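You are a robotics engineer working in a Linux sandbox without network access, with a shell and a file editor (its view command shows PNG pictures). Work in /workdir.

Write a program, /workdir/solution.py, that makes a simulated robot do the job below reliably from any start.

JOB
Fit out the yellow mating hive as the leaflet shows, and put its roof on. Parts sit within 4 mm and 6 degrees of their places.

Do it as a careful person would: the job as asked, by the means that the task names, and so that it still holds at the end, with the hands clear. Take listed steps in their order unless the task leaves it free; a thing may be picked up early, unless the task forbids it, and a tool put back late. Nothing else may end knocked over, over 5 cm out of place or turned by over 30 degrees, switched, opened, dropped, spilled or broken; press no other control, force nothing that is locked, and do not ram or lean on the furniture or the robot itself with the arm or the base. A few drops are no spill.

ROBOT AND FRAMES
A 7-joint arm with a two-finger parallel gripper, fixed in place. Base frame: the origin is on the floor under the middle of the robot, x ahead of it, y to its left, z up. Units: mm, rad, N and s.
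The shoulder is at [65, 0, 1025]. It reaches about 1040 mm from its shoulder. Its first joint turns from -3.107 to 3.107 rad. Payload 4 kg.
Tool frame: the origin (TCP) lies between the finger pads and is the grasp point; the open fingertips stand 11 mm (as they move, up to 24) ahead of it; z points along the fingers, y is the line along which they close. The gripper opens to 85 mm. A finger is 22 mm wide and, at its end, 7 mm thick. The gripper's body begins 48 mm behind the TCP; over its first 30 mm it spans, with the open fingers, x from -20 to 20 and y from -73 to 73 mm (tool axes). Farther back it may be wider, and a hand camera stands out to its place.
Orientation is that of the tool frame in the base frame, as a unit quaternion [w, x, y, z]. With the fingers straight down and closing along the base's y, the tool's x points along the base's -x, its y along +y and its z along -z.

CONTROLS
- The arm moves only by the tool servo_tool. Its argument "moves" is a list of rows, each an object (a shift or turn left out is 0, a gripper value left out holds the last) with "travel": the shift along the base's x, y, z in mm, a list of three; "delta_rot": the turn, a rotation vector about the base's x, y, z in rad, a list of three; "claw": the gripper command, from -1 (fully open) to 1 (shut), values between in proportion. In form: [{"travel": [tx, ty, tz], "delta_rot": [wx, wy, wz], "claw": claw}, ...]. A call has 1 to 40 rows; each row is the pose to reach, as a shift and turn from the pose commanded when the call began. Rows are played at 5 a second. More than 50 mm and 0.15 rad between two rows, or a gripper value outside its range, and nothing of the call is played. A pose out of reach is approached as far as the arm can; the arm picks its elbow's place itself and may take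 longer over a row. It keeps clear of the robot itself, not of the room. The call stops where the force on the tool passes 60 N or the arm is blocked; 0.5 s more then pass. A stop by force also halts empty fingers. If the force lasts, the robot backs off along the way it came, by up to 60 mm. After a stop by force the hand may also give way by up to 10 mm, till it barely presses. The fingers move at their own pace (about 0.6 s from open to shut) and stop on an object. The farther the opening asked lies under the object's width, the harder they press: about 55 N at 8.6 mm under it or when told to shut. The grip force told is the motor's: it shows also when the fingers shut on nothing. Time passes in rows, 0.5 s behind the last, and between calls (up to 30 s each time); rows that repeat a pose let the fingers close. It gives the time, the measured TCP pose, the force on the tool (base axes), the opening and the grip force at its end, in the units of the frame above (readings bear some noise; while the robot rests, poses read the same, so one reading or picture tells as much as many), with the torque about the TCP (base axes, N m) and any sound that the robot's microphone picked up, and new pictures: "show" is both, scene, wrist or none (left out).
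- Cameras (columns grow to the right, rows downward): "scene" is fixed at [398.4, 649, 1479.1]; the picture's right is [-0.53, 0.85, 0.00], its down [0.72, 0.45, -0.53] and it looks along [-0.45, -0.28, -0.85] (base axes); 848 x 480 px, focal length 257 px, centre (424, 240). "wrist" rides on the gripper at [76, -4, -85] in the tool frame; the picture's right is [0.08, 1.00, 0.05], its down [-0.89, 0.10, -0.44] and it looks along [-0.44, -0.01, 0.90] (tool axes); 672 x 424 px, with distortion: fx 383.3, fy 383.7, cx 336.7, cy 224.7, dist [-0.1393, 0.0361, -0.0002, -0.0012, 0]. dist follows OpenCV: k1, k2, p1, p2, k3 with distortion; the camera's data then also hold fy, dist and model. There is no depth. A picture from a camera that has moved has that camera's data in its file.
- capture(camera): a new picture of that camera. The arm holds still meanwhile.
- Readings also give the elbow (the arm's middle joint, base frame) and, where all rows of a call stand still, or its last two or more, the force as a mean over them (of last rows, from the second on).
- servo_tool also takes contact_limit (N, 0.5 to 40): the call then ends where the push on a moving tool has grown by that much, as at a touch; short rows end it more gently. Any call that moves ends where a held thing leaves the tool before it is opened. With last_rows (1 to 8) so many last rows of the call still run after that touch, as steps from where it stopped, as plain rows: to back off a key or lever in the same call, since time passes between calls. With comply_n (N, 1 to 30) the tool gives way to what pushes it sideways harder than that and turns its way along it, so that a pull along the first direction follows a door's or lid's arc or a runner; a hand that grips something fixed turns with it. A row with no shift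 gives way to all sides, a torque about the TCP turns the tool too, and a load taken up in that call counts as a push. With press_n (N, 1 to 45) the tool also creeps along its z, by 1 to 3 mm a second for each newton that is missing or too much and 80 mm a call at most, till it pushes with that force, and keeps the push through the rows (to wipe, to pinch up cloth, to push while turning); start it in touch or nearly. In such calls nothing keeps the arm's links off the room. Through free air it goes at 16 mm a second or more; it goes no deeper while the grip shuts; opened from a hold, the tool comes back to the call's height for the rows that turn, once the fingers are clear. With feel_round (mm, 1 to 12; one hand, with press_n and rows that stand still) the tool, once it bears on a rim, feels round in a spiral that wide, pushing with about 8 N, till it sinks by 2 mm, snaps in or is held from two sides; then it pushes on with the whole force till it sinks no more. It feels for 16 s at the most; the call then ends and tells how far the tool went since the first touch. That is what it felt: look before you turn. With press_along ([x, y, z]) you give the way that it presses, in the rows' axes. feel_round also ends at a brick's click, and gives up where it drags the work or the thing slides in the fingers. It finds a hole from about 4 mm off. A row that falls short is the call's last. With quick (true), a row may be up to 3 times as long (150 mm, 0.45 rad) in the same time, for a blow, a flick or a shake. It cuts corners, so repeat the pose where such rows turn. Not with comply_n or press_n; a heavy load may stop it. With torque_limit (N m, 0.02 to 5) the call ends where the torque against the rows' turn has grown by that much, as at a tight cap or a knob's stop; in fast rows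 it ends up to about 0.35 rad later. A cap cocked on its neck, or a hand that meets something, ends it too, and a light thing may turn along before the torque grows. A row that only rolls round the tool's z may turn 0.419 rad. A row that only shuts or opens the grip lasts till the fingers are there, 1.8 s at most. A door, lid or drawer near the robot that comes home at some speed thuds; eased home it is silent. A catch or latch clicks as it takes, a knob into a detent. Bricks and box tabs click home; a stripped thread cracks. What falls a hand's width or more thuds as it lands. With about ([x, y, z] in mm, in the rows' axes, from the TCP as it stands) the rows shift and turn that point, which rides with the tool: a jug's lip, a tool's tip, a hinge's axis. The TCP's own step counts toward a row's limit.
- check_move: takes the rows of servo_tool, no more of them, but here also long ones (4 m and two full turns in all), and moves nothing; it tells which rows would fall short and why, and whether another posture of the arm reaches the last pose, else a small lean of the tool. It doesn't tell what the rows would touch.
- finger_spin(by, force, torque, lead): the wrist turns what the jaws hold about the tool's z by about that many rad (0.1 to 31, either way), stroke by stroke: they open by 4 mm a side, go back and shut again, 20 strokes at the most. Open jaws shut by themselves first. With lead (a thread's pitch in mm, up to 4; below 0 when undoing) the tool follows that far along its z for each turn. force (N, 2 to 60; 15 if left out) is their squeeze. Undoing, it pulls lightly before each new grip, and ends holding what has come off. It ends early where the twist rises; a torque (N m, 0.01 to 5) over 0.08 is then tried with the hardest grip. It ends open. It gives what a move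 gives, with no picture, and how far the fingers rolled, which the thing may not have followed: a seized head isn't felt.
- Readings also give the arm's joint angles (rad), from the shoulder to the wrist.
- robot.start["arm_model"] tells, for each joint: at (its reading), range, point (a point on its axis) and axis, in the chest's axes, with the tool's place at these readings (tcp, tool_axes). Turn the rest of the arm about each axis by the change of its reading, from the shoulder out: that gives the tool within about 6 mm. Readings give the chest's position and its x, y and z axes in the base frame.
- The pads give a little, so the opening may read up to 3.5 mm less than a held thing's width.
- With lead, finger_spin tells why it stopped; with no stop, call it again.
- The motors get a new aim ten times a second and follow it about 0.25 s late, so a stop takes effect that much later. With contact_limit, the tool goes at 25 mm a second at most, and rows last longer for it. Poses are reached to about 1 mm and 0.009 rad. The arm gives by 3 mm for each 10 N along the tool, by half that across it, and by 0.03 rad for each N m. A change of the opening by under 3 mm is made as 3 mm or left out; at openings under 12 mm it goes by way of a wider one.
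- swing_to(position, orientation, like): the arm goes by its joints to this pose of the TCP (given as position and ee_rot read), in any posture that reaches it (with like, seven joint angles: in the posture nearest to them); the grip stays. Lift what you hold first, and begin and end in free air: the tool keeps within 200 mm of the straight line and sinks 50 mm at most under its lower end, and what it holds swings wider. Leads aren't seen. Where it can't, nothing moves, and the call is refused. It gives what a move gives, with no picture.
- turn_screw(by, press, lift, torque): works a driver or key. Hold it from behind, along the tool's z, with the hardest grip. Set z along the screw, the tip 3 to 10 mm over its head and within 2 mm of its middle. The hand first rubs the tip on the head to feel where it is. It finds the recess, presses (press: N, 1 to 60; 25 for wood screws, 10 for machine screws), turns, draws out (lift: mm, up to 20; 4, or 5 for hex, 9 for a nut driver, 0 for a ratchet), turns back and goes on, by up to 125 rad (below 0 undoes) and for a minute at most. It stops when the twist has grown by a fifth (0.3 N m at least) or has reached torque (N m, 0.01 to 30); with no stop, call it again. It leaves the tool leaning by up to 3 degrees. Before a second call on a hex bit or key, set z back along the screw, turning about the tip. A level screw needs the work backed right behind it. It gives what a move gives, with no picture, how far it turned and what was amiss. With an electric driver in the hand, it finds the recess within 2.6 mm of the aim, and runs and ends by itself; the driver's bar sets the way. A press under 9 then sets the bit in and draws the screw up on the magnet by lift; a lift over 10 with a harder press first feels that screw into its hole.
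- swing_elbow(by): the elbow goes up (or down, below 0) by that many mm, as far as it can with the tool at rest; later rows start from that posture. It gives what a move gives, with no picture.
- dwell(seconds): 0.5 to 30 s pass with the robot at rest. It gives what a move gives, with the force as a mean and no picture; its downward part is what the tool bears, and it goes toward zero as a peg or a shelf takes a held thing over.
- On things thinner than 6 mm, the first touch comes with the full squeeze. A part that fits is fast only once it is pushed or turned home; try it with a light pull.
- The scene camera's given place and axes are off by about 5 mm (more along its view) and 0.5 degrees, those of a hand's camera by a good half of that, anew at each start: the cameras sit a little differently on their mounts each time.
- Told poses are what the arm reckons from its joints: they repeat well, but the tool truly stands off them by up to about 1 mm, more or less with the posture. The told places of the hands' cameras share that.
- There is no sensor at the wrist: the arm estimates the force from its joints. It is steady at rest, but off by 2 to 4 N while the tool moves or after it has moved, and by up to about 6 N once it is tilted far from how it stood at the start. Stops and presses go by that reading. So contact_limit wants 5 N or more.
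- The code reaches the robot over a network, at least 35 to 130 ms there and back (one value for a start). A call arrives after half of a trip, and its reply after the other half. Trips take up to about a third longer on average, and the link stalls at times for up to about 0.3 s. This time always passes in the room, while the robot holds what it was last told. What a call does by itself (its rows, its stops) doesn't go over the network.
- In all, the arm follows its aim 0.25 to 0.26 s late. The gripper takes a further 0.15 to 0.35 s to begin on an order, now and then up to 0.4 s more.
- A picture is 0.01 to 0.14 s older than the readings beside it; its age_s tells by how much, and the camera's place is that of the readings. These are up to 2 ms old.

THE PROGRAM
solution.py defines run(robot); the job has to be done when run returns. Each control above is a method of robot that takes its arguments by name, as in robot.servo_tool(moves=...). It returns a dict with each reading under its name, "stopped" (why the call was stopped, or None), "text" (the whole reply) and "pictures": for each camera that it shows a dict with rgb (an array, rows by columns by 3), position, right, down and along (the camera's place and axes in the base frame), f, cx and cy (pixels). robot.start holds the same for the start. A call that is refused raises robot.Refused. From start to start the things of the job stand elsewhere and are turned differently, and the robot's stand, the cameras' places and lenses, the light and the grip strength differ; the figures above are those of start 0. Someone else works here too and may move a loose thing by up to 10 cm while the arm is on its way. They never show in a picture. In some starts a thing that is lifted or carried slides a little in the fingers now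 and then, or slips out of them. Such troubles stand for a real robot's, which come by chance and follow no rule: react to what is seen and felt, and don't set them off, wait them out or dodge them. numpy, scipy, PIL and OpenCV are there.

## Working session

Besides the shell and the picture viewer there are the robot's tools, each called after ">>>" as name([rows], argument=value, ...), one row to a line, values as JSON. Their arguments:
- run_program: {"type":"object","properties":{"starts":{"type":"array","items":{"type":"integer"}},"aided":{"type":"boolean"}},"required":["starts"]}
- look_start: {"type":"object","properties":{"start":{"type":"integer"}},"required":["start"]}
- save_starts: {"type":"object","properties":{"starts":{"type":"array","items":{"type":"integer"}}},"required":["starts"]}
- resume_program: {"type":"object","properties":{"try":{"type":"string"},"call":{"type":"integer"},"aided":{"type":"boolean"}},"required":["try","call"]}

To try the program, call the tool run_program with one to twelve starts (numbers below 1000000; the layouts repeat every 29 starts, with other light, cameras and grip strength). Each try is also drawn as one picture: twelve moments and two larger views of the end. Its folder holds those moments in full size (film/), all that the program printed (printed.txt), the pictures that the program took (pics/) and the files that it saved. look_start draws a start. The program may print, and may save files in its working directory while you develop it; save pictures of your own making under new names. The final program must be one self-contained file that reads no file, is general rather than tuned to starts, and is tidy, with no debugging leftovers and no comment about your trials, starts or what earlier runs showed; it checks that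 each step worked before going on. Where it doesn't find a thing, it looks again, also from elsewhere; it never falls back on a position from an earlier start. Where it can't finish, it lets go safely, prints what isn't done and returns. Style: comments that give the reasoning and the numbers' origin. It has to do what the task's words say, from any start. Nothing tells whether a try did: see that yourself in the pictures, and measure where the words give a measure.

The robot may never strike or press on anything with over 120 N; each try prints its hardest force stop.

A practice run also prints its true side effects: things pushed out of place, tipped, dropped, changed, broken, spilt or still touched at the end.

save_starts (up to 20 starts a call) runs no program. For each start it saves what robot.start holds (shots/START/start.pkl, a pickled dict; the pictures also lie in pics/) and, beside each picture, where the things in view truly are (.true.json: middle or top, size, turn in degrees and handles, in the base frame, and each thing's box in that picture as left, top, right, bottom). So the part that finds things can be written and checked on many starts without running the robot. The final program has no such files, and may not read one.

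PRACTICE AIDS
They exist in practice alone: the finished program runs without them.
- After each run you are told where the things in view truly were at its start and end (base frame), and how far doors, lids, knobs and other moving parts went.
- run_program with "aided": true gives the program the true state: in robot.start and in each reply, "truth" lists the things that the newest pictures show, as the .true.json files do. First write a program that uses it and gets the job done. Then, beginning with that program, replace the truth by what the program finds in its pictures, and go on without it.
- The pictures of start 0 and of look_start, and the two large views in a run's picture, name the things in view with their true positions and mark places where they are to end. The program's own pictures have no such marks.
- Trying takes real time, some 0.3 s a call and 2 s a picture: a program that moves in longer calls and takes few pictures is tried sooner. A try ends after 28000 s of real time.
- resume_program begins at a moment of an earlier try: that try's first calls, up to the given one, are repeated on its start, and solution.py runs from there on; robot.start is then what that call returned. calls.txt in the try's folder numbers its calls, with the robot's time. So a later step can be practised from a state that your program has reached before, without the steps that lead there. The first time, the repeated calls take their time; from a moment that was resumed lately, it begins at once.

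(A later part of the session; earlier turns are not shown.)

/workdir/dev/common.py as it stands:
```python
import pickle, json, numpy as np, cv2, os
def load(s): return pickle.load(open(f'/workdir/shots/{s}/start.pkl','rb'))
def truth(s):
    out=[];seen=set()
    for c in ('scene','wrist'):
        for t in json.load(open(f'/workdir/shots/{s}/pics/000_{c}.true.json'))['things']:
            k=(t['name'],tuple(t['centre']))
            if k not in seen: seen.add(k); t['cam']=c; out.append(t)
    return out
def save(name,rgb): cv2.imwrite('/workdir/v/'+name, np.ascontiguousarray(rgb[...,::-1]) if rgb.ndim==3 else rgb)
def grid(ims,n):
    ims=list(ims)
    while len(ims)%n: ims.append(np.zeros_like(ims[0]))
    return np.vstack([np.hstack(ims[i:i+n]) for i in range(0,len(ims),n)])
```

View /workdir/v/sc0.png

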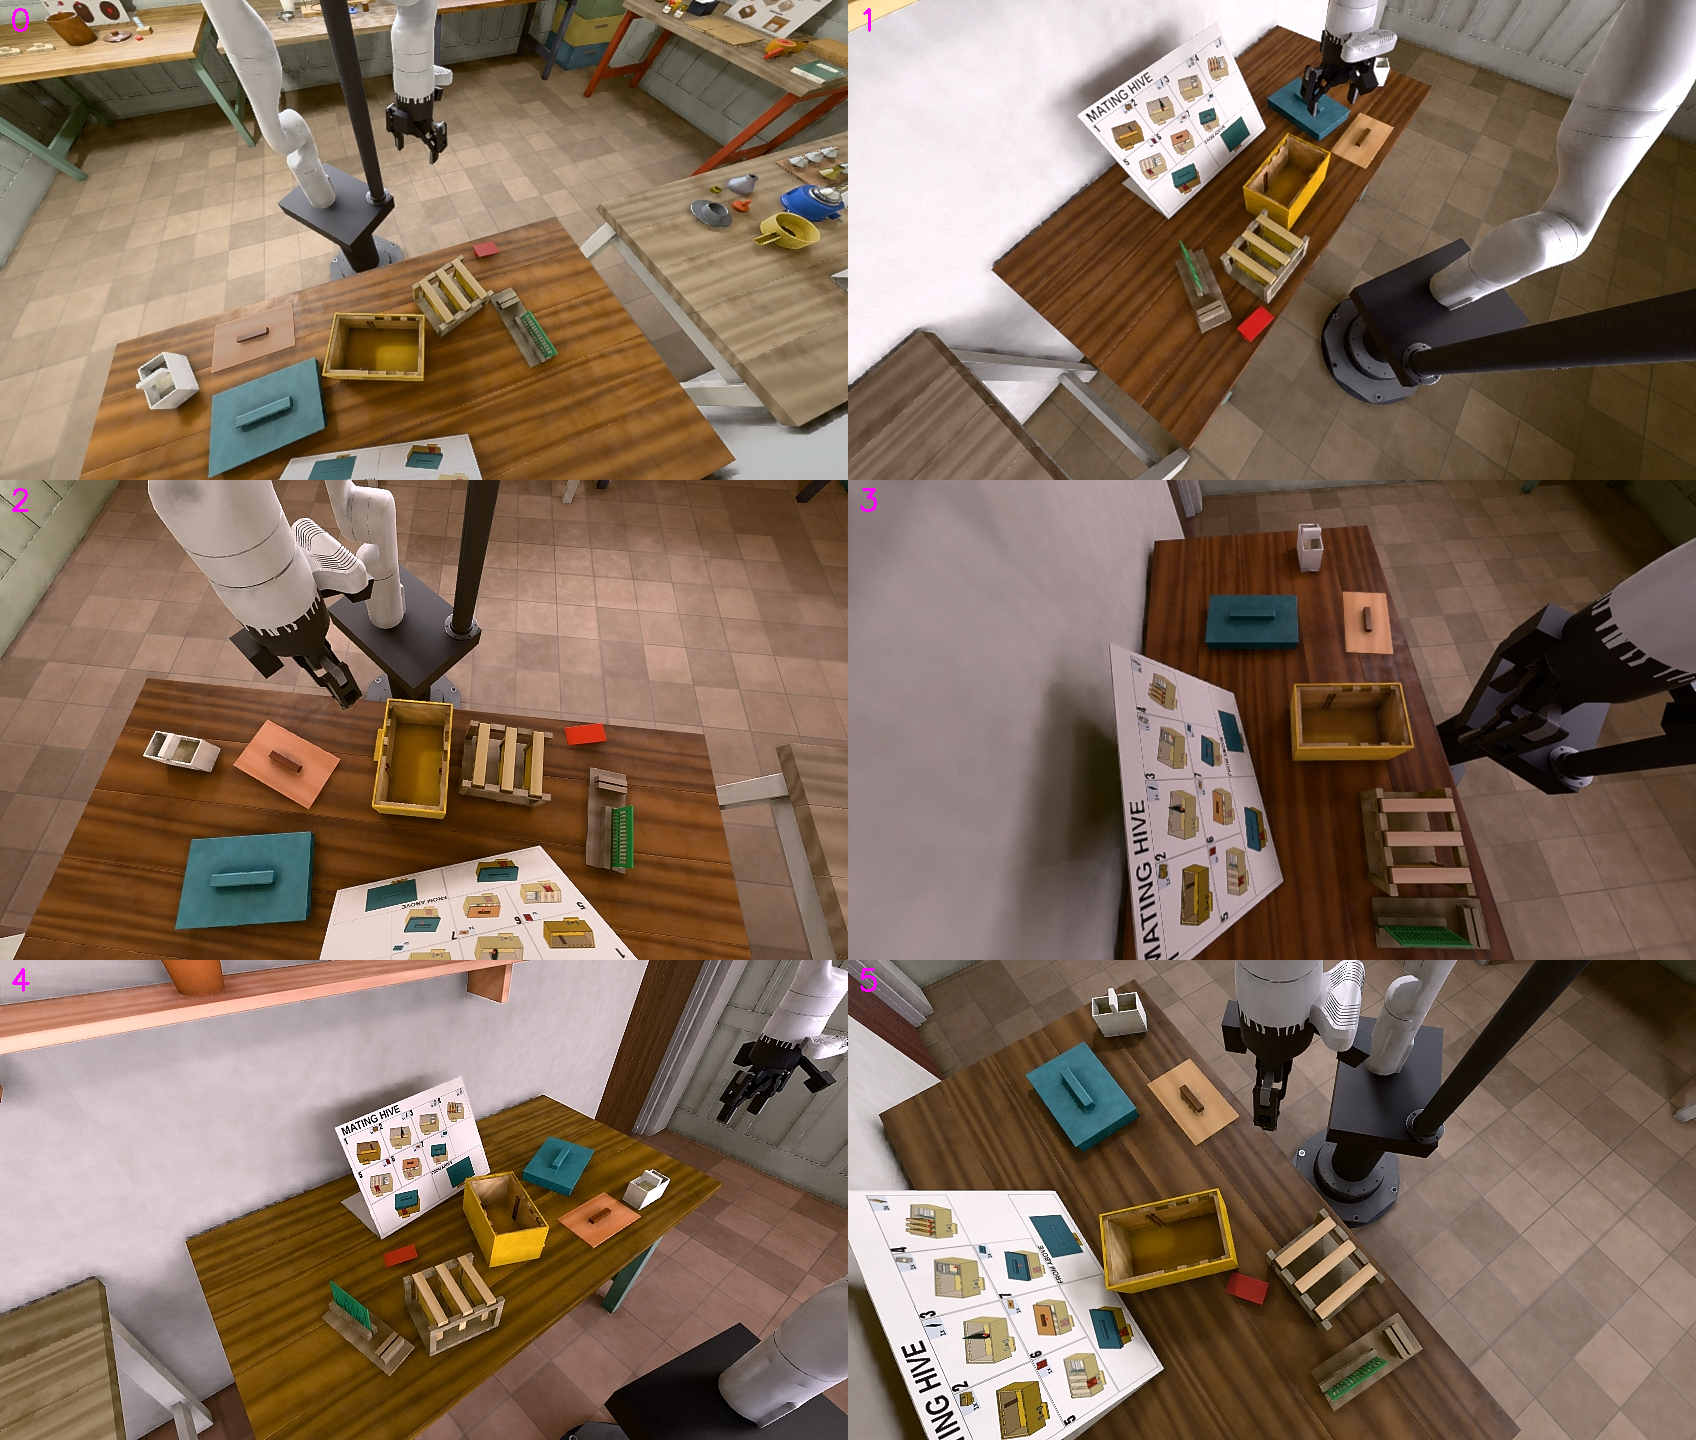

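View /workdir/v/sc6.png

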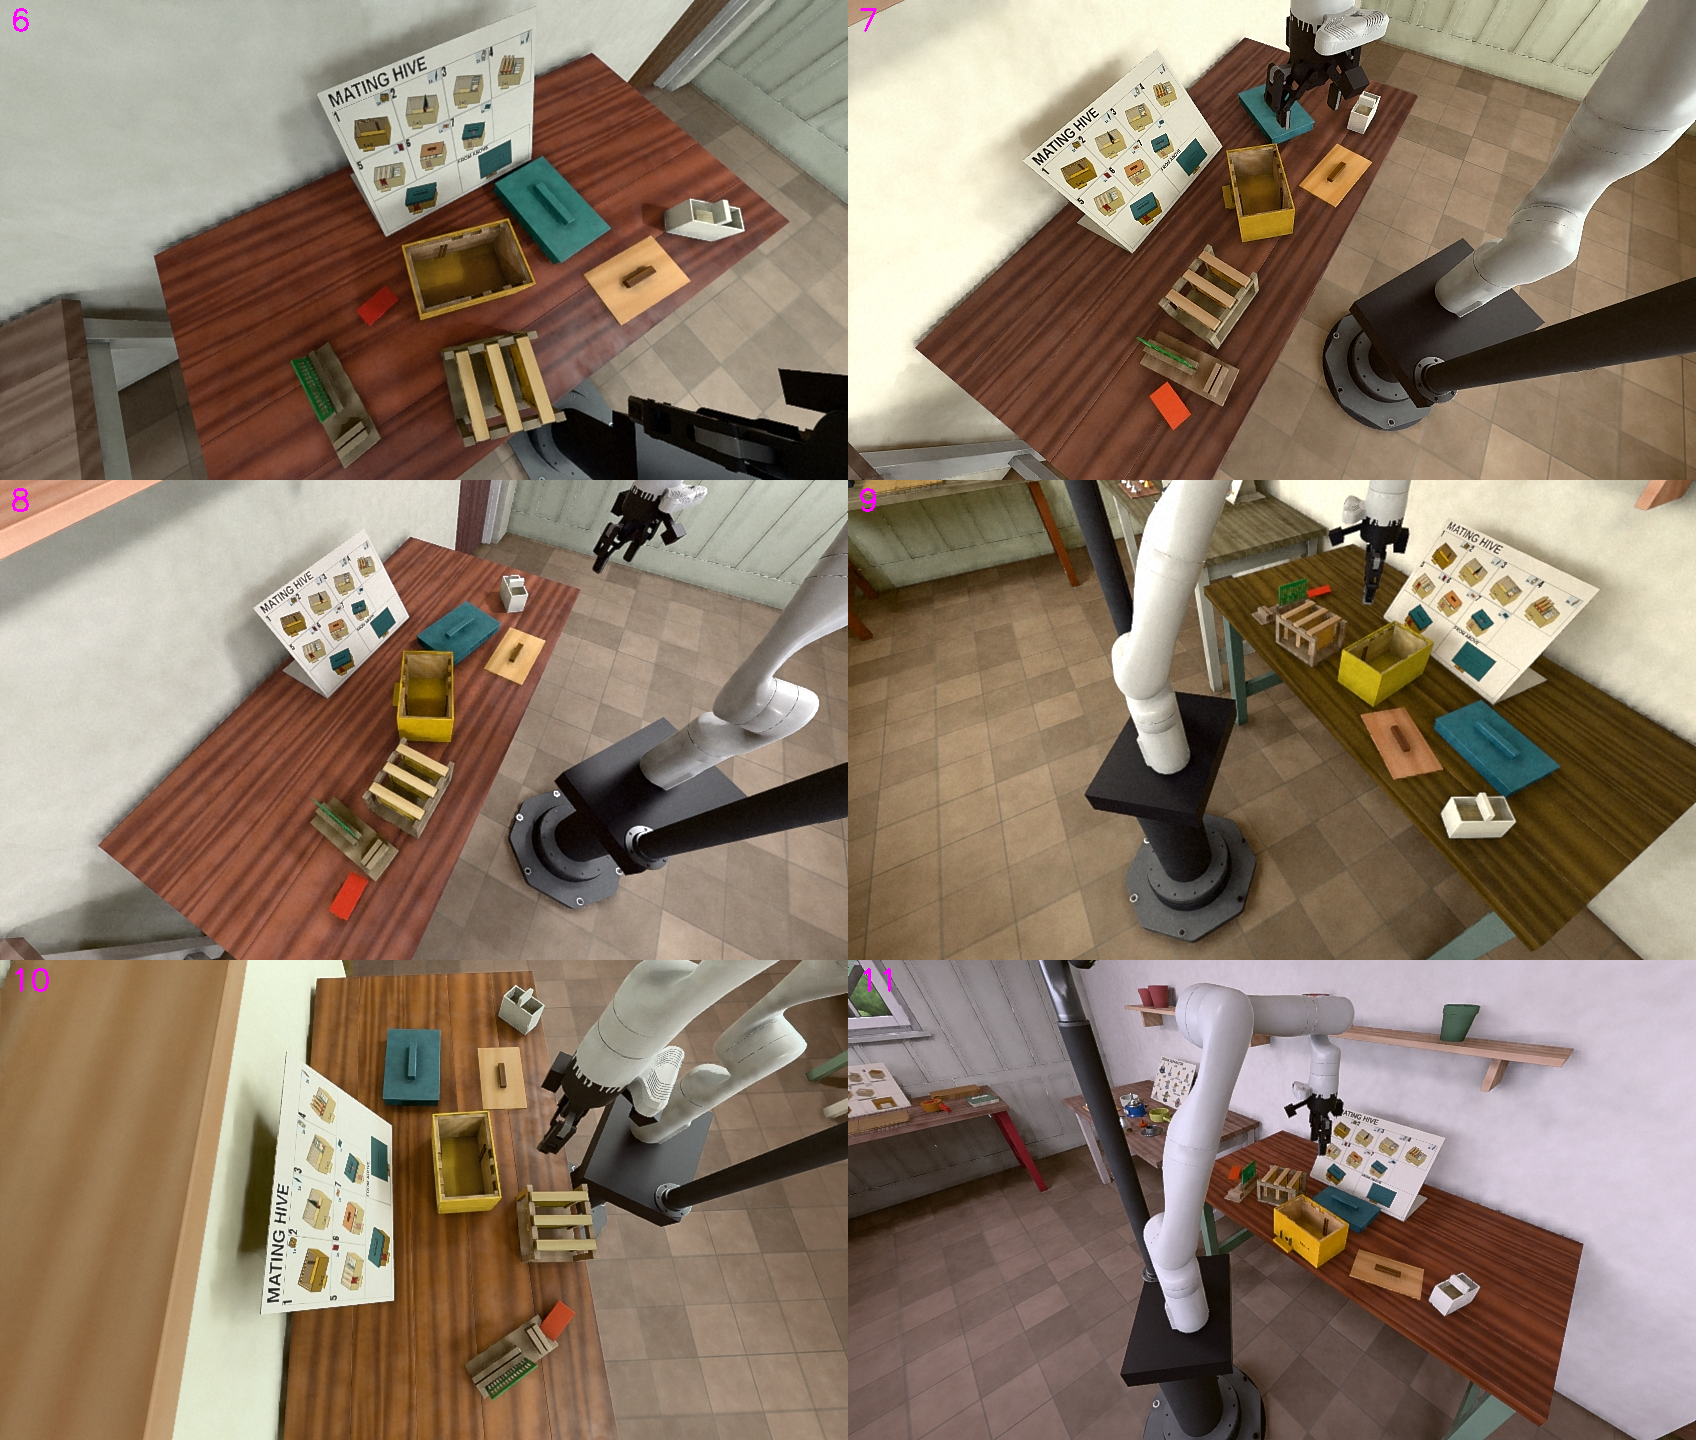

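```bash
cd /workdir/dev; python3 -c "
from common import *
from scipy.spatial.transform import Rotation as Rot
for s in range(40):
    d=load(s); T={t['name']:t for t in truth(s)}
    w=d['pictures']['wrist']; q=d['ee_rot']; R=Rot.from_quat(q[1:]+q[:1]).as_matrix()
    def f(n):
        t=T.get(n); return '%s:%s y%d t%d'%(n.split()[-1],[int(v) for v in t['centre']],t['yaw'],t['tilt']) if t else n.split()[-1]+':-'
    print(s,f('hive body'),f('entrance slide'),f('queen excluder'),f('fondant feeder'),T['hive body']['size'][0], np.round(R.T@(w['position']-d['position'])), np.round(R.T@w['along'],2), w['rgb'].shape[:2],w['f'],w.get('model'))
"
```

```text
0 body:[354, 497, 800] y-60 t0 slide:[-52, 607, 747] y53 t76 excluder:[137, 821, 796] y-35 t1 feeder:[688, 114, 788] y-15 t0 217.0 [ 77.  -4. -85.] [-0.44 -0.01  0.9 ] (424, 672) 383.3 radial
1 body:[510, 257, 796] y123 t0 slide:[183, 483, 741] y-157 t76 excluder:[365, 574, 792] y-88 t1 feeder:[835, -249, 784] y155 t0 223.0 [ 82.   2. -84.] [-0.45 -0.05  0.89] (424, 672) 315.7 radial
2 body:[300, 349, 798] y40 t0 slide:[-37, 580, 744] y-131 t76 excluder:[116, 743, 794] y-57 t1 feeder:[640, -11, 786] y-145 t0 218.0 [ 82.  -5. -82.] [-0.5   0.02  0.87] (424, 672) 318.1 radial
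3 body:[400, 400, 788] y38 t0 slide:- excluder:[90, 645, 785] y-53 t1 feeder:[771, -6, 777] y42 t0 218.0 [ 84.   1. -85.] [-0.48 -0.01  0.88] (424, 672) 388.5 radial
4 body:[592, 181, 793] y-11 t0 slide:[614, 461, 742] y-12 t76 excluder:[497, 615, 790] y-63 t1 feeder:[540, -251, 782] y9 t0 211.0 [ 86.  -1. -86.] [-0.4   0.02  0.91] (424, 672) 367.6 radial
5 body:[438, 539, 795] y24 t0 slide:[276, 607, 741] y-98 t76 excluder:[58, 722, 791] y-48 t1 feeder:[724, 15, 783] y111 t0 221.0 [ 80.  -1. -82.] [-0.41  0.04  0.91] (424, 672) 350.7 radial
6 body:[373, 601, 804] y118 t0 slide:[258, 754, 751] y-122 t76 excluder:[98, 813, 800] y-42 t1 feeder:[605, 73, 792] y180 t0 217.0 [ 80.   5. -83.] [-0.48 -0.01  0.88] (424, 672) 378.6 radial
7 body:[519, 289, 795] y162 t0 slide:[171, 667, 742] y101 t76 excluder:[253, 630, 791] y-54 t1 feeder:[641, -163, 783] y-148 t0 214.0 [ 79.  -3. -82.] [-0.49 -0.03  0.87] (424, 672) 357.3 radial
8 body:[489, 439, 800] y151 t0 slide:[150, 774, 749] y-142 t76 excluder:[290, 742, 797] y-64 t1 feeder:[733, -30, 789] y-109 t0 210.0 [ 76.   2. -82.] [-0.48 -0.03  0.88] (424, 672) 311.2 radial
9 body:[532, 378, 803] y-130 t0 slide:[327, 780, 752] y108 t76 excluder:[247, 669, 800] y-48 t1 feeder:[722, -55, 792] y-78 t0 210.0 [ 85.  -2. -85.] [-0.39 -0.03  0.92] (424, 672) 385.6 radial
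10 body:[439, 344, 792] y-58 t0 slide:[100, 575, 741] y-11 t81 excluder:[162, 724, 788] y-29 t3 feeder:[517, -176, 780] y-106 t0 216.0 [ 81.   5. -82.] [-0.41 -0.04  0.91] (424, 672) 387.4 radial
11 body:[418, 238, 793] y-58 t0 slide:[195, 707, 742] y164 t76 excluder:[255, 618, 790] y-35 t1 feeder:[767, -41, 782] y108 t0 210.0 [ 77.  -2. -80.] [-0.4  -0.07  0.92] (424, 672) 389.2 radial
12 body:[536, 490, 803] y132 t0 slide:[169, 708, 751] y-56 t76 excluder:[242, 644, 799] y-59 t2 feeder:[680, -66, 791] y6 t0 214.0 [ 80.  -2. -80.] [-0.43 -0.06  0.9 ] (424, 672) 345.1 radial
13 body:[358, 344, 795] y6 t0 slide:[44, 698, 742] y115 t76 excluder:[125, 637, 791] y-48 t1 feeder:[647, -106, 783] y-53 t0 218.0 [ 79.   2. -84.] [-0.42 -0.03  0.91] (424, 672) 373.0 radial
14 body:[345, 444, 789] y-139 t0 slide:[239, 679, 735] y-98 t76 excluder:[139, 769, 786] y-58 t1 feeder:[680, -22, 778] y79 t0 223.0 [ 79.   6. -83.] [-0.37 -0.01  0.93] (424, 672) 378.7 radial
15 body:[452, 398, 785] y-44 t0 slide:[96, 721, 737] y-83 t81 excluder:[136, 680, 782] y-36 t1 feeder:[714, -117, 774] y13 t0 209.0 [ 78.  -6. -84.] [-0.38  0.04  0.93] (424, 672) 377.3 radial
16 body:[470, 468, 801] y-37 t0 slide:[294, 421, 749] y-47 t76 excluder:[14, 620, 797] y-41 t1 feeder:[742, 153, 789] y114 t0 210.0 [ 81.   5. -85.] [-0.39  0.06  0.92] (424, 672) 370.2 radial
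17 body:[280, 417, 801] y81 t0 slide:[-201, 574, 750] y48 t76 excluder:[5, 731, 797] y-40 t1 feeder:[620, 141, 789] y61 t0 207.0 [ 78.  -4. -80.] [-0.36  0.03  0.93] (424, 672) 346.3 radial
18 body:[493, 405, 796] y152 t0 slide:[106, 753, 751] y-35 t90 excluder:[174, 708, 793] y-58 t1 feeder:[570, 46, 785] y-108 t0 210.0 [ 81.   6. -85.] [-0.38  0.02  0.93] (424, 672) 391.2 radial
19 body:[538, 95, 794] y-88 t0 slide:[608, 306, 742] y-161 t76 excluder:[477, 541, 791] y-78 t1 feeder:[500, -348, 783] y19 t0 214.0 [ 80.  -1. -81.] [-0.41 -0.05  0.91] (424, 672) 332.8 radial
20 body:[387, 422, 807] y132 t0 slide:[175, 643, 753] y157 t76 excluder:[64, 597, 803] y-70 t1 feeder:[741, 152, 795] y-90 t0 221.0 [ 85.  -5. -84.] [-0.45 -0.    0.89] (424, 672) 343.9 radial
21 body:[406, 349, 792] y-122 t0 slide:[140, 841, 739] y-10 t76 excluder:[188, 777, 789] y-45 t1 feeder:[598, -141, 781] y156 t0 220.0 [ 81.   0. -85.] [-0.48 -0.06  0.88] (424, 672) 312.2 radial
22 body:[461, 326, 795] y4 t0 slide:[307, 472, 743] y135 t76 excluder:[230, 579, 791] y-76 t1 feeder:[715, -197, 783] y-36 t0 213.0 [ 79.  -3. -83.] [-0.43  0.    0.9 ] (424, 672) 354.7 radial
23 body:[451, 441, 798] y-21 t0 slide:[307, 732, 748] y-61 t76 excluder:[125, 762, 795] y-57 t1 feeder:[673, 23, 787] y60 t0 207.0 [ 79.   4. -86.] [-0.36 -0.03  0.93] (424, 672) 388.1 radial
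24 body:[422, 496, 785] y149 t0 slide:[268, 417, 733] y92 t76 excluder:[11, 658, 781] y-32 t1 feeder:[592, 134, 773] y-144 t0 211.0 [ 80.   0. -84.] [-0.41 -0.04  0.91] (424, 672) 314.5 radial
25 body:[433, 297, 787] y-32 t0 slide:[316, 547, 735] y-125 t76 excluder:[206, 674, 784] y-26 t1 feeder:[737, -155, 776] y-58 t0 214.0 [ 76.  -4. -80.] [-0.37  0.03  0.93] (424, 672) 329.0 radial
26 body:[422, 356, 804] y45 t0 slide:[441, 671, 753] y174 t76 excluder:[326, 708, 801] y-74 t1 feeder:[714, -80, 793] y-10 t0 213.0 [ 80.  -0. -86.] [-0.38  0.    0.93] (424, 672) 383.4 radial
27 body:[492, 331, 792] y-51 t0 slide:[338, 462, 738] y-118 t76 excluder:[255, 616, 789] y-62 t1 feeder:[619, -127, 780] y173 t0 222.0 [ 79.   2. -81.] [-0.35  0.04  0.93] (424, 672) 313.0 radial
28 body:[571, 349, 791] y-62 t0 slide:[331, 615, 737] y159 t76 excluder:[199, 606, 787] y-49 t1 feeder:[669, -222, 779] y152 t0 219.0 [ 77.  -1. -86.] [-0.49 -0.06  0.87] (424, 672) 367.4 radial
29 body:[354, 497, 800] y-60 t0 slide:[-55, 610, 747] y53 t76 excluder:[137, 821, 796] y-35 t1 feeder:[688, 114, 788] y-15 t0 217.0 [ 80.   0. -79.] [-0.45 -0.07  0.89] (424, 672) 326.6 radial
30 body:[510, 257, 796] y123 t0 slide:[183, 484, 741] y-157 t76 excluder:[365, 574, 792] y-88 t1 feeder:[835, -249, 784] y155 t0 223.0 [ 84.   2. -83.] [-0.42  0.03  0.91] (424, 672) 369.7 radial
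31 body:[300, 349, 798] y40 t0 slide:[-32, 575, 744] y-131 t76 excluder:[116, 743, 794] y-57 t1 feeder:[640, -11, 786] y-145 t0 218.0 [ 77.   4. -80.] [-0.36 -0.04  0.93] (424, 672) 369.7 radial
32 body:[400, 400, 788] y38 t0 slide:[45, 719, 735] y-43 t76 excluder:[90, 645, 785] y-53 t1 feeder:[771, -6, 777] y42 t0 218.0 [ 82.   2. -82.] [-0.45 -0.02  0.9 ] (424, 672) 318.1 radial
33 body:[592, 181, 793] y-11 t0 slide:[614, 461, 742] y-12 t76 excluder:[497, 615, 790] y-63 t1 feeder:[540, -251, 782] y9 t0 211.0 [ 84.   1. -84.] [-0.43  0.05  0.9 ] (424, 672) 306.8 radial
34 body:[438, 539, 795] y24 t0 slide:[271, 606, 741] y-93 t76 excluder:[57, 722, 791] y-48 t1 feeder:[724, 16, 783] y111 t0 221.0 [ 79.   5. -80.] [-0.4  -0.02  0.92] (424, 672) 429.3 radial
35 body:[372, 601, 804] y118 t0 slide:[259, 754, 751] y-122 t76 excluder:[98, 813, 800] y-42 t1 feeder:[605, 74, 792] y180 t0 217.0 [ 83.   4. -82.] [-0.4   0.02  0.91] (424, 672) 361.1 radial
36 body:[519, 289, 795] y162 t0 slide:[175, 668, 742] y101 t76 excluder:[253, 630, 791] y-54 t1 feeder:[641, -163, 783] y-148 t0 214.0 [ 76.   6. -81.] [-0.47 -0.03  0.88] (424, 672) 345.8 radial
37 body:[489, 439, 800] y151 t0 slide:[150, 773, 749] y-142 t76 excluder:[290, 742, 797] y-64 t1 feeder:[733, -30, 789] y-109 t0 210.0 [ 76.  -3. -86.] [-0.35  0.01  0.94] (424, 672) 396.9 radial
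38 body:[532, 378, 803] y-130 t0 slide:[326, 780, 752] y108 t76 excluder:[247, 669, 800] y-48 t1 feeder:[722, -55, 792] y-79 t0 210.0 [ 83.   5. -84.] [-0.37  0.04  0.93] (424, 672) 289.1 radial
39 body:[439, 344, 792] y-58 t0 slide:[100, 575, 741] y-11 t81 excluder:[162, 724, 788] y-29 t3 feeder:[517, -176, 780] y-106 t0 216.0 [ 77.   2. -85.] [-0.36 -0.01  0.93] (424, 672) 317.2 radial
```

```bash
cd /workdir; cat > dev/base.py <<'E'
import numpy as np, pickle
from scipy.spatial.transform import Rotation as Rot
UP=np.array([0,0,1.])
def unit(v): v=np.asarray(v,float); return v/np.linalg.norm(v)
def rz(a): return Rot.from_rotvec([0,0,a]).as_matrix()
class Arm:
    def __init__(s,robot):
        s.r=robot; s.last=robot.start; s.p,s.R=s.meas(); s.claw=-1
        w=robot.start['pictures'].get('wrist') or robot.capture(camera='wrist')['pictures']['wrist']
        s.cp=s.R.T@(np.array(w['position'])-s.p); s.cR=s.R.T@np.column_stack([w['right'],w['down'],w['along']])
        s.n=0
    def meas(s):
        q=s.last['ee_rot']; return np.array(s.last['position'],float),Rot.from_quat([q[1],q[2],q[3],q[0]]).as_matrix()
    def rows(s,p,R,step=40,ang=0.13):
        d=np.asarray(p)-s.p; w=Rot.from_matrix(R@s.R.T).as_rotvec()
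        n=max(1,int(np.ceil(max(np.linalg.norm(d)/step,np.linalg.norm(w)/ang))))
        return [dict(travel=(d*k/n).tolist(),delta_rot=(w*k/n).tolist()) for k in range(1,n+1)]
    def go(s,p,R=None,step=40,**kw):
        R=s.R if R is None else R
        s.last=s.r.servo_tool(moves=s.rows(p,R,step),**kw)
        s.p,s.R=s.meas()
        print('go',np.round(p),'err',np.round(s.p-p,1),round(Rot.from_matrix(R@s.R.T).magnitude(),4),s.last['stopped'],s.last['joint angles'],s.last['force'],s.last['time'])
        return s.last
    def swing(s,p,R,**kw):
        q=Rot.from_matrix(R).as_quat()
        s.last=s.r.swing_to(position=list(map(float,p)),orientation=[q[3],q[0],q[1],q[2]],**kw); s.p,s.R=s.meas()
        print('swing',np.round(p),'err',np.round(s.p-p,1),s.last['stopped'],s.last['joint angles'],s.last['time'])
    def view_pose(s,target,dist,head,pitch):
        """camera looks at target along heading head, pitch from straight down"""
        h=np.array([np.cos(head),np.sin(head),0]); al=h*np.sin(pitch)-UP*np.cos(pitch)
        dn=h*np.cos(pitch)+UP*np.sin(pitch); rt=np.cross(dn,al)
        R=np.column_stack([rt,dn,al])@s.cR.T; U,_,V=np.linalg.svd(R); R=U@V
        return np.asarray(target)-al*dist-R@s.cp,R
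    def snap(s,name,cam='wrist'):
        r=s.r.capture(camera=cam); d=dict(r['pictures'][cam]); d['truth']=r.get('truth'); d['tcp']=r['position']; d['q']=r['ee_rot']; d['grip']=r['grip_width']
        pickle.dump(d,open(f'{s.n:02d}_{name}.pkl','wb')); s.n+=1
        return r
E
cat dev/base.py > solution.py; cat >> solution.py <<'E'
def run(robot):
    a=Arm(robot)
    T={t['name']:t for t in robot.start['truth']} if isinstance(robot.start['truth'],list) else None
    print(robot.start['truth'])
    if T is None: return
    L=T['mating hive leaflet']; c=np.array(L['centre']); y=np.radians(L['yaw'])
    ex=np.array([np.cos(y),np.sin(y),0]); head=y+np.pi/2
    a.go([a.p[0],a.p[1],1100])
    for off,up,d in ((0,0,400),(-130,50,230),(0,50,230),(130,50,230),(130,-40,250),(0,-40,250),(-130,-40,250)):
        h=np.array([np.cos(head),np.sin(head),0])
        p,R=a.view_pose(c+ex*off+up*(UP*0.82+h*0.57),d,head,np.radians(45))
        if a.n==0: print(robot.check_move(moves=a.rows(p,R)))
        r=a.go(p,R); a.snap('leaf')
    print({k:v for k,v in r.items() if k!='truth'})
E
```

```text
(no output)
```

>>> run_program(starts=[1], aided=true)

```text
start 1: the program crashed; ended at 3 s after 4 calls; force stops 0; side effects: none; picture: runs/004_start1/film.png
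truly, at the start (base frame, mm): hive body middle [510.0, 257.0, 796.0], turned 123.0 degrees; wax frame middle [291.0, 443.0, 804.0], turned 119.0 degrees; wax frame middle [318.0, 395.0, 804.0], turned 119.0 degrees; wax frame middle [345.0, 347.0, 804.0], turned 119.0 degrees; queen excluder middle [365.0, 574.0, 792.0], turned -88.0 degrees; entrance slide middle [183.0, 483.0, 741.0], turned -157.0 degrees; fondant feeder middle [835.0, -249.0, 784.0], turned 155.0 degrees; crown board middle [589.0, -74.0, 747.0], turned -59.0 degrees; hive roof middle [780.0, 34.0, 764.0], turned 20.0 degrees; frame stand middle [318.0, 395.0, 790.0], turned -61.0 degrees; mating hive leaflet middle [753.0, 445.0, 879.0], turned -62.0 degrees
truly, at the end (base frame, mm): hive body middle [510.0, 257.0, 796.0], turned 123.0 degrees; wax frame middle [291.0, 443.0, 804.0], turned 119.0 degrees; wax frame middle [318.0, 395.0, 804.0], turned 119.0 degrees; wax frame middle [345.0, 347.0, 804.0], turned 119.0 degrees; queen excluder middle [365.0, 574.0, 792.0], turned -88.0 degrees; entrance slide middle [183.0, 483.0, 741.0], turned -157.0 degrees; fondant feeder middle [835.0, -249.0, 784.0], turned 155.0 degrees; crown board middle [589.0, -74.0, 747.0], turned -59.0 degrees; hive roof middle [780.0, 34.0, 764.0], turned 20.0 degrees; mating hive leaflet middle [753.0, 445.0, 879.0], turned -62.0 degrees; frame stand middle [318.0, 395.0, 790.0], turned -61.0 degrees
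lt': 0, 'foot_top_z': [738.0, 1021.0]}]
go [ 474.  169. 1100.] err [-0.4 -0.4  0.1] 0.0 None [-0.124, 0.424, -0.82, 1.279, 0.305, 1.56, 2.491] [0.2, -0.1, -0.7] 1.0
{'stopped': None, 'text': 'every row is in reach', 'every row is in reach': '', 'truth': [{'name': 'hive body', 'centre': [510.0, 257.0, 796.0], 'size': [223.0, 168.0, 116.0], 'yaw': 123.0, 'tilt': 0, 'foot_top_z': [738.0, 854.0]}, {'name': 'wax frame', 'centre': [291.0, 443.0, 804.0], 'size': [22.0, 129.0, 88.0], 'yaw': 119.0, 'tilt': 0, 'foot_top_z': [760.0, 848.0]}, {'name': 'wax frame', 'centre': [318.0, 395.0, 804.0], 'size': [22.0, 129.0, 88.0], 'yaw': 119.0, 'tilt': 0, 'foot_top_z': [760.0, 848.0]}, {'name': 'wax frame', 'centre': [345.0, 347.0, 804.0], 'size': [22.0, 129.0, 88.0], 'yaw': 119.0, 'tilt': 0, 'foot_top_z': [760.0, 848.0]}, {'name': 'queen excluder', 'centre': [365.0, 574.0, 792.0], 'size': [3.0, 112.0, 97.0], 'yaw': -88.0, 'tilt': 1, 'foot_top_z': [744.0, 841.0]}, {'name': 'entrance slide', 'centre': [183.0, 483.0, 741.0], 'size': [44.0, 19.0, 84.0], 'yaw': -157.0, 'tilt': 76, 'foot_top_z': [722.0, 761.0]}, {'name': 'fondant feeder', 'centre': [835.0, -249.0, 784.0], 'size': [58.0, 110.0, 92.0], 'yaw': 155.0, 'tilt': 0, 'foot_top_z': [738.0, 830.0]}, {'name': 'crown board', 'centre': [589.0, -74.0, 747.0], 'size': [212.0, 128.0, 19.0], 'yaw': -59.0, 'tilt': 0, 'foot_top_z': [738.0, 757.0]}, {'name': 'hive roof', 'centre': [780.0, 34.0, 764.0], 'size': [243.0, 158.0, 53.0], 'yaw': 20.0, 'tilt': 0, 'foot_top_z': [738.0, 791.0]}, {'name': 'frame stand', 'centre': [318.0, 395.0, 790.0], 'size': [169.0, 139.0, 104.0], 'yaw': -61.0, 'tilt': 0, 'foot_top_z': [738.0, 842.0]}], 'pictures': {}}
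go [ 592.  367. 1107.] err [0.4 0.4 0.2] 0.0023 None [0.309, 0.716, -0.838, 0.845, 0.646, 1.457, 2.838] [0.1, 0.7, -1.5] 3.2
Traceback (most recent call last):
  File "solution.py", line 50, in run
    r=a.go(p,R); a.snap('leaf')
                 ~~~~~~^^^^^^^^
  File "solution.py", line 35, in snap
    r=s.r.capture(camera=cam); d=dict(r['pictures'][cam]); d['truth']=r.get('truth'); d['tcp']=r['position']; d['q']=r['ee_rot']; d['grip']=r['grip_width']
                                                                                               ~^^^^^^^^^^^^
KeyError: 'position'
```

```bash
cd /workdir; sed -i "s/d\['tcp'\]=r\['position'\]; d\['q'\]=r\['ee_rot'\]; d\['grip'\]=r\['grip_width'\]/d['tcp']=s.last['position']; d['q']=s.last['ee_rot']; d['grip']=s.last['grip_width']/" dev/base.py solution.py; sed -i "/print(robot.start\['truth'\])/d; /check_move/d" solution.py; cat runs/004_start1/calls.txt | cut -c1-200; ls runs/004_start1
```

```text
1 1.0 s servo_tool
2 1.0 s check_move
3 3.2 s servo_tool
4 3.2 s capture
calls.txt
film
film.png
pics
printed.txt
solution.py
```

>>> run_program(starts=[1], aided=true)

```text
start 1: the program ran to its end; ended at 17 s after 15 calls; force stops 0; side effects: none; picture: runs/005_start1/film.png
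truly, at the start (base frame, mm): hive body middle [510.0, 257.0, 796.0], turned 123.0 degrees; wax frame middle [291.0, 443.0, 804.0], turned 119.0 degrees; wax frame middle [318.0, 395.0, 804.0], turned 119.0 degrees; wax frame middle [345.0, 347.0, 804.0], turned 119.0 degrees; queen excluder middle [365.0, 574.0, 792.0], turned -88.0 degrees; entrance slide middle [183.0, 483.0, 741.0], turned -157.0 degrees; fondant feeder middle [835.0, -249.0, 784.0], turned 155.0 degrees; crown board middle [589.0, -74.0, 747.0], turned -59.0 degrees; hive roof middle [780.0, 34.0, 764.0], turned 20.0 degrees; frame stand middle [318.0, 395.0, 790.0], turned -61.0 degrees; mating hive leaflet middle [753.0, 445.0, 879.0], turned -62.0 degrees
truly, at the end (base frame, mm): hive body middle [510.0, 257.0, 796.0], turned 123.0 degrees; wax frame middle [291.0, 443.0, 804.0], turned 119.0 degrees; wax frame middle [318.0, 395.0, 804.0], turned 119.0 degrees; wax frame middle [345.0, 347.0, 804.0], turned 119.0 degrees; queen excluder middle [365.0, 574.0, 792.0], turned -88.0 degrees; entrance slide middle [183.0, 483.0, 741.0], turned -157.0 degrees; crown board middle [589.0, -74.0, 747.0], turned -59.0 degrees; hive roof middle [780.0, 34.0, 764.0], turned 20.0 degrees; mating hive leaflet middle [753.0, 445.0, 879.0], turned -62.0 degrees; slotted block middle [323.0, 573.0, 752.0], turned -88.0 degrees; frame stand middle [318.0, 395.0, 790.0], turned -61.0 degrees
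go [ 474.  169. 1100.] err [-0.4 -0.4  0.1] 0.0 None [-0.124, 0.424, -0.82, 1.279, 0.305, 1.56, 2.491] [0.2, -0.1, -0.7] 1.0
go [ 592.  367. 1107.] err [ 0.1  0.7 -1. ] 0.0032 None [0.309, 0.716, -0.836, 0.848, 0.648, 1.454, 2.833] [0.5, 0.1, -1.0] 3.0
go [ 662.  552. 1028.] err [-26.4 -68.   29.3] 0.0016 None [0.723, 1.112, -0.693, 0.028, 0.764, 1.702, 3.019] [-0.4, 0.3, -1.4] 4.6
go [ 723.  437. 1028.] err [-69.   34.7  21.8] 0.0081 None [0.691, 1.117, -0.525, 0.037, 0.59, 1.677, 3.046] [0.6, 0.5, -1.1] 7.3
go [ 784.  322. 1028.] err [-104.2  119.3   16.9] 0.008 None [0.613, 1.129, -1.11, 0.08, 1.141, 1.658, 3.065] [-0.4, 0.8, -1.2] 10.2
go [727. 291. 968.] err [-0.6  1.3  0.3] 0.0026 None [0.077, 1.087, -1.21, 0.791, 1.084, 1.379, 2.925] [0.3, -0.8, -0.4] 12.8
go [666. 406. 968.] err [ 0.2 -0.6  0.3] 0.0049 None [0.283, 1.079, -1.182, 0.792, 1.117, 1.386, 2.724] [0.0, -0.4, -1.9] 15.2
go [605. 521. 968.] err [ 0.1 -0.4  0.3] 0.0009 None [0.576, 1.129, -1.133, 0.571, 1.154, 1.466, 2.651] [0.2, 0.3, -0.7] 16.8
{'stopped': None, 'text': "time: 16.8\nposition: [604.6, 520.5, 968.8]\nee_rot: [0.154, -0.291, 0.944, 0.029]\nforce: [0.2, 0.3, -0.7]\nwrist_torque: [0.06, 0.01, 0.14]\ngrip_width: 85.1\ngripper_force: 0.1\njoint angles: [0.576, 1.129, -1.133, 0.571, 1.154, 1.466, 2.651]\nelbow: [382.1, 198.0, 1210.0]\njoints allow a turn about the tool's z of: [5.76, -0.349]\nchest position: [-0.0, 0.1, 1024.7]\nchest axes: [[1.0, 0.0001, 0.0], [-0.0001, 1.0, 0.0], [0.0, 0.0, 1.0]]", 'time': 16.8, 'position': [604.6, 520.5, 968.8], 'ee_rot': [0.154, -0.291, 0.944, 0.029], 'force': [0.2, 0.3, -0.7], 'wrist_torque': [0.06, 0.01, 0.14], 'grip_width': 85.1, 'gripper_force': 0.1, 'joint angles': [0.576, 1.129, -1.133, 0.571, 1.154, 1.466, 2.651], 'elbow': [382.1, 198.0, 1210.0], "joints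 allow a turn about the tool's z of": [5.76, -0.349], 'chest position': [-0.0, 0.1, 1024.7], 'chest axes': [[1.0, 0.0001, 0.0], [-0.0001, 1.0, 0.0], [0.0, 0.0, 1.0]], 'pictures': {}}
```

```bash
cd /workdir/dev; ls ../runs/005_start1 ../runs/005_start1/pics; cat >> common.py <<'E'
import glob
def pk(run): return [dict(pickle.load(open(f,'rb')),name=os.path.basename(f)[:-4]) for f in sorted(glob.glob(f'/workdir/runs/{run}*/*.pkl'))]
def up(im,k): return cv2.resize(im,None,fx=k,fy=k,interpolation=cv2.INTER_CUBIC)
E
python3 -c "
from common import *
P=pk('005')
save('a.png',grid([p['rgb'][::-1,::-1] for p in P[:1]+P[1:2]+P[3:]],2))
"
```

```text
../runs/005_start1:
00_leaf.pkl
01_leaf.pkl
02_leaf.pkl
03_leaf.pkl
04_leaf.pkl
05_leaf.pkl
06_leaf.pkl
calls.txt
film
film.png
pics
printed.txt
solution.py

../runs/005_start1/pics:
000_scene.json
000_scene.png
000_wrist.json
000_wrist.png
003_wrist.json
003_wrist.png
005_wrist.json
005_wrist.png
008_wrist.json
008_wrist.png
010_wrist.json
010_wrist.png
013_wrist.json
013_wrist.png
015_wrist.json
015_wrist.png
017_wrist.json
017_wrist.png
```

View /workdir/v/a.png

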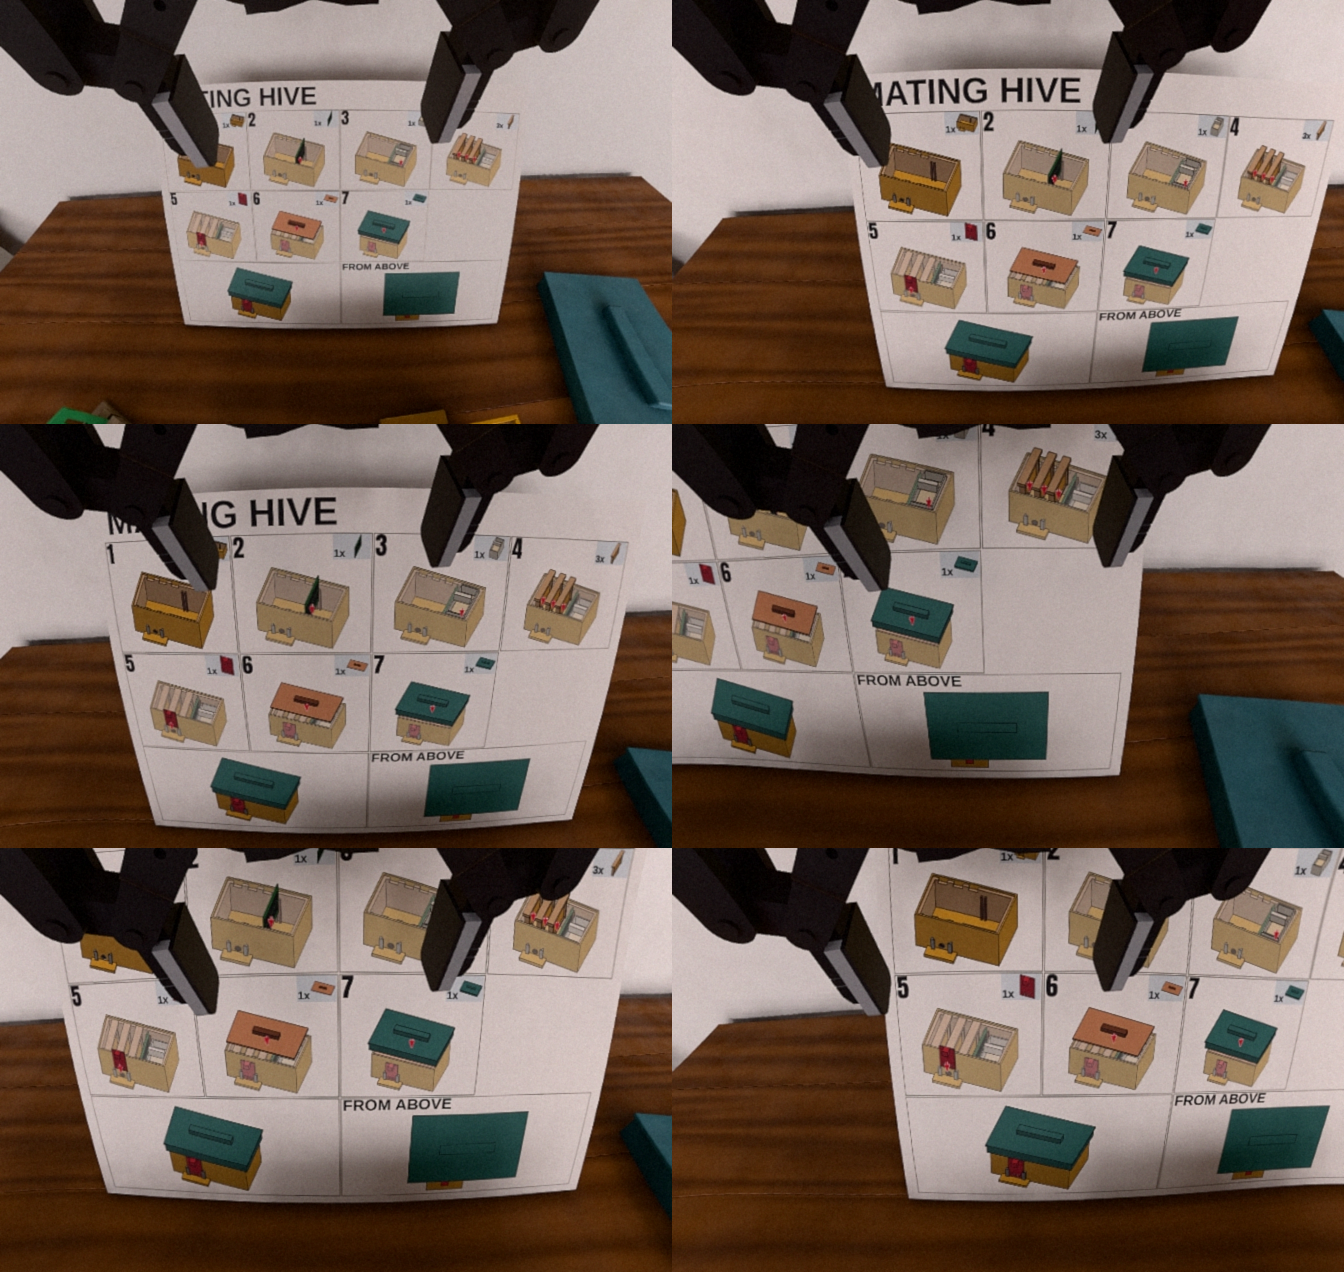

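```bash
cd /workdir/dev; python3 -c "
from common import *
P=pk('005')
a=P[6]['rgb'][::-1,::-1]; b=P[4]['rgb'][::-1,::-1]; c=P[5]['rgb'][::-1,::-1]
g=lambda im:(255*(im/255.)**0.7).astype(np.uint8)
save('a.png',g(grid([up(a[10:130,235:365],4),up(c[5:125,195:325],4),up(b[10:130,170:300],4),up(b[10:130,320:450],4),up(a[128:248,238:368],4),up(a[240:360,300:430],4)],3)))
ims=[]
for s in range(12,40):
    im=load(s)['pictures']['scene']['rgb'].copy(); cv2.putText(im,str(s),(10,30),0,1,(255,0,255),2); ims.append(im)
save('b.png',grid(ims[:6],2));save('c.png',grid(ims[6:12],2));save('d.png',grid(ims[12:18],2))
"
```

```text
(no output)
```

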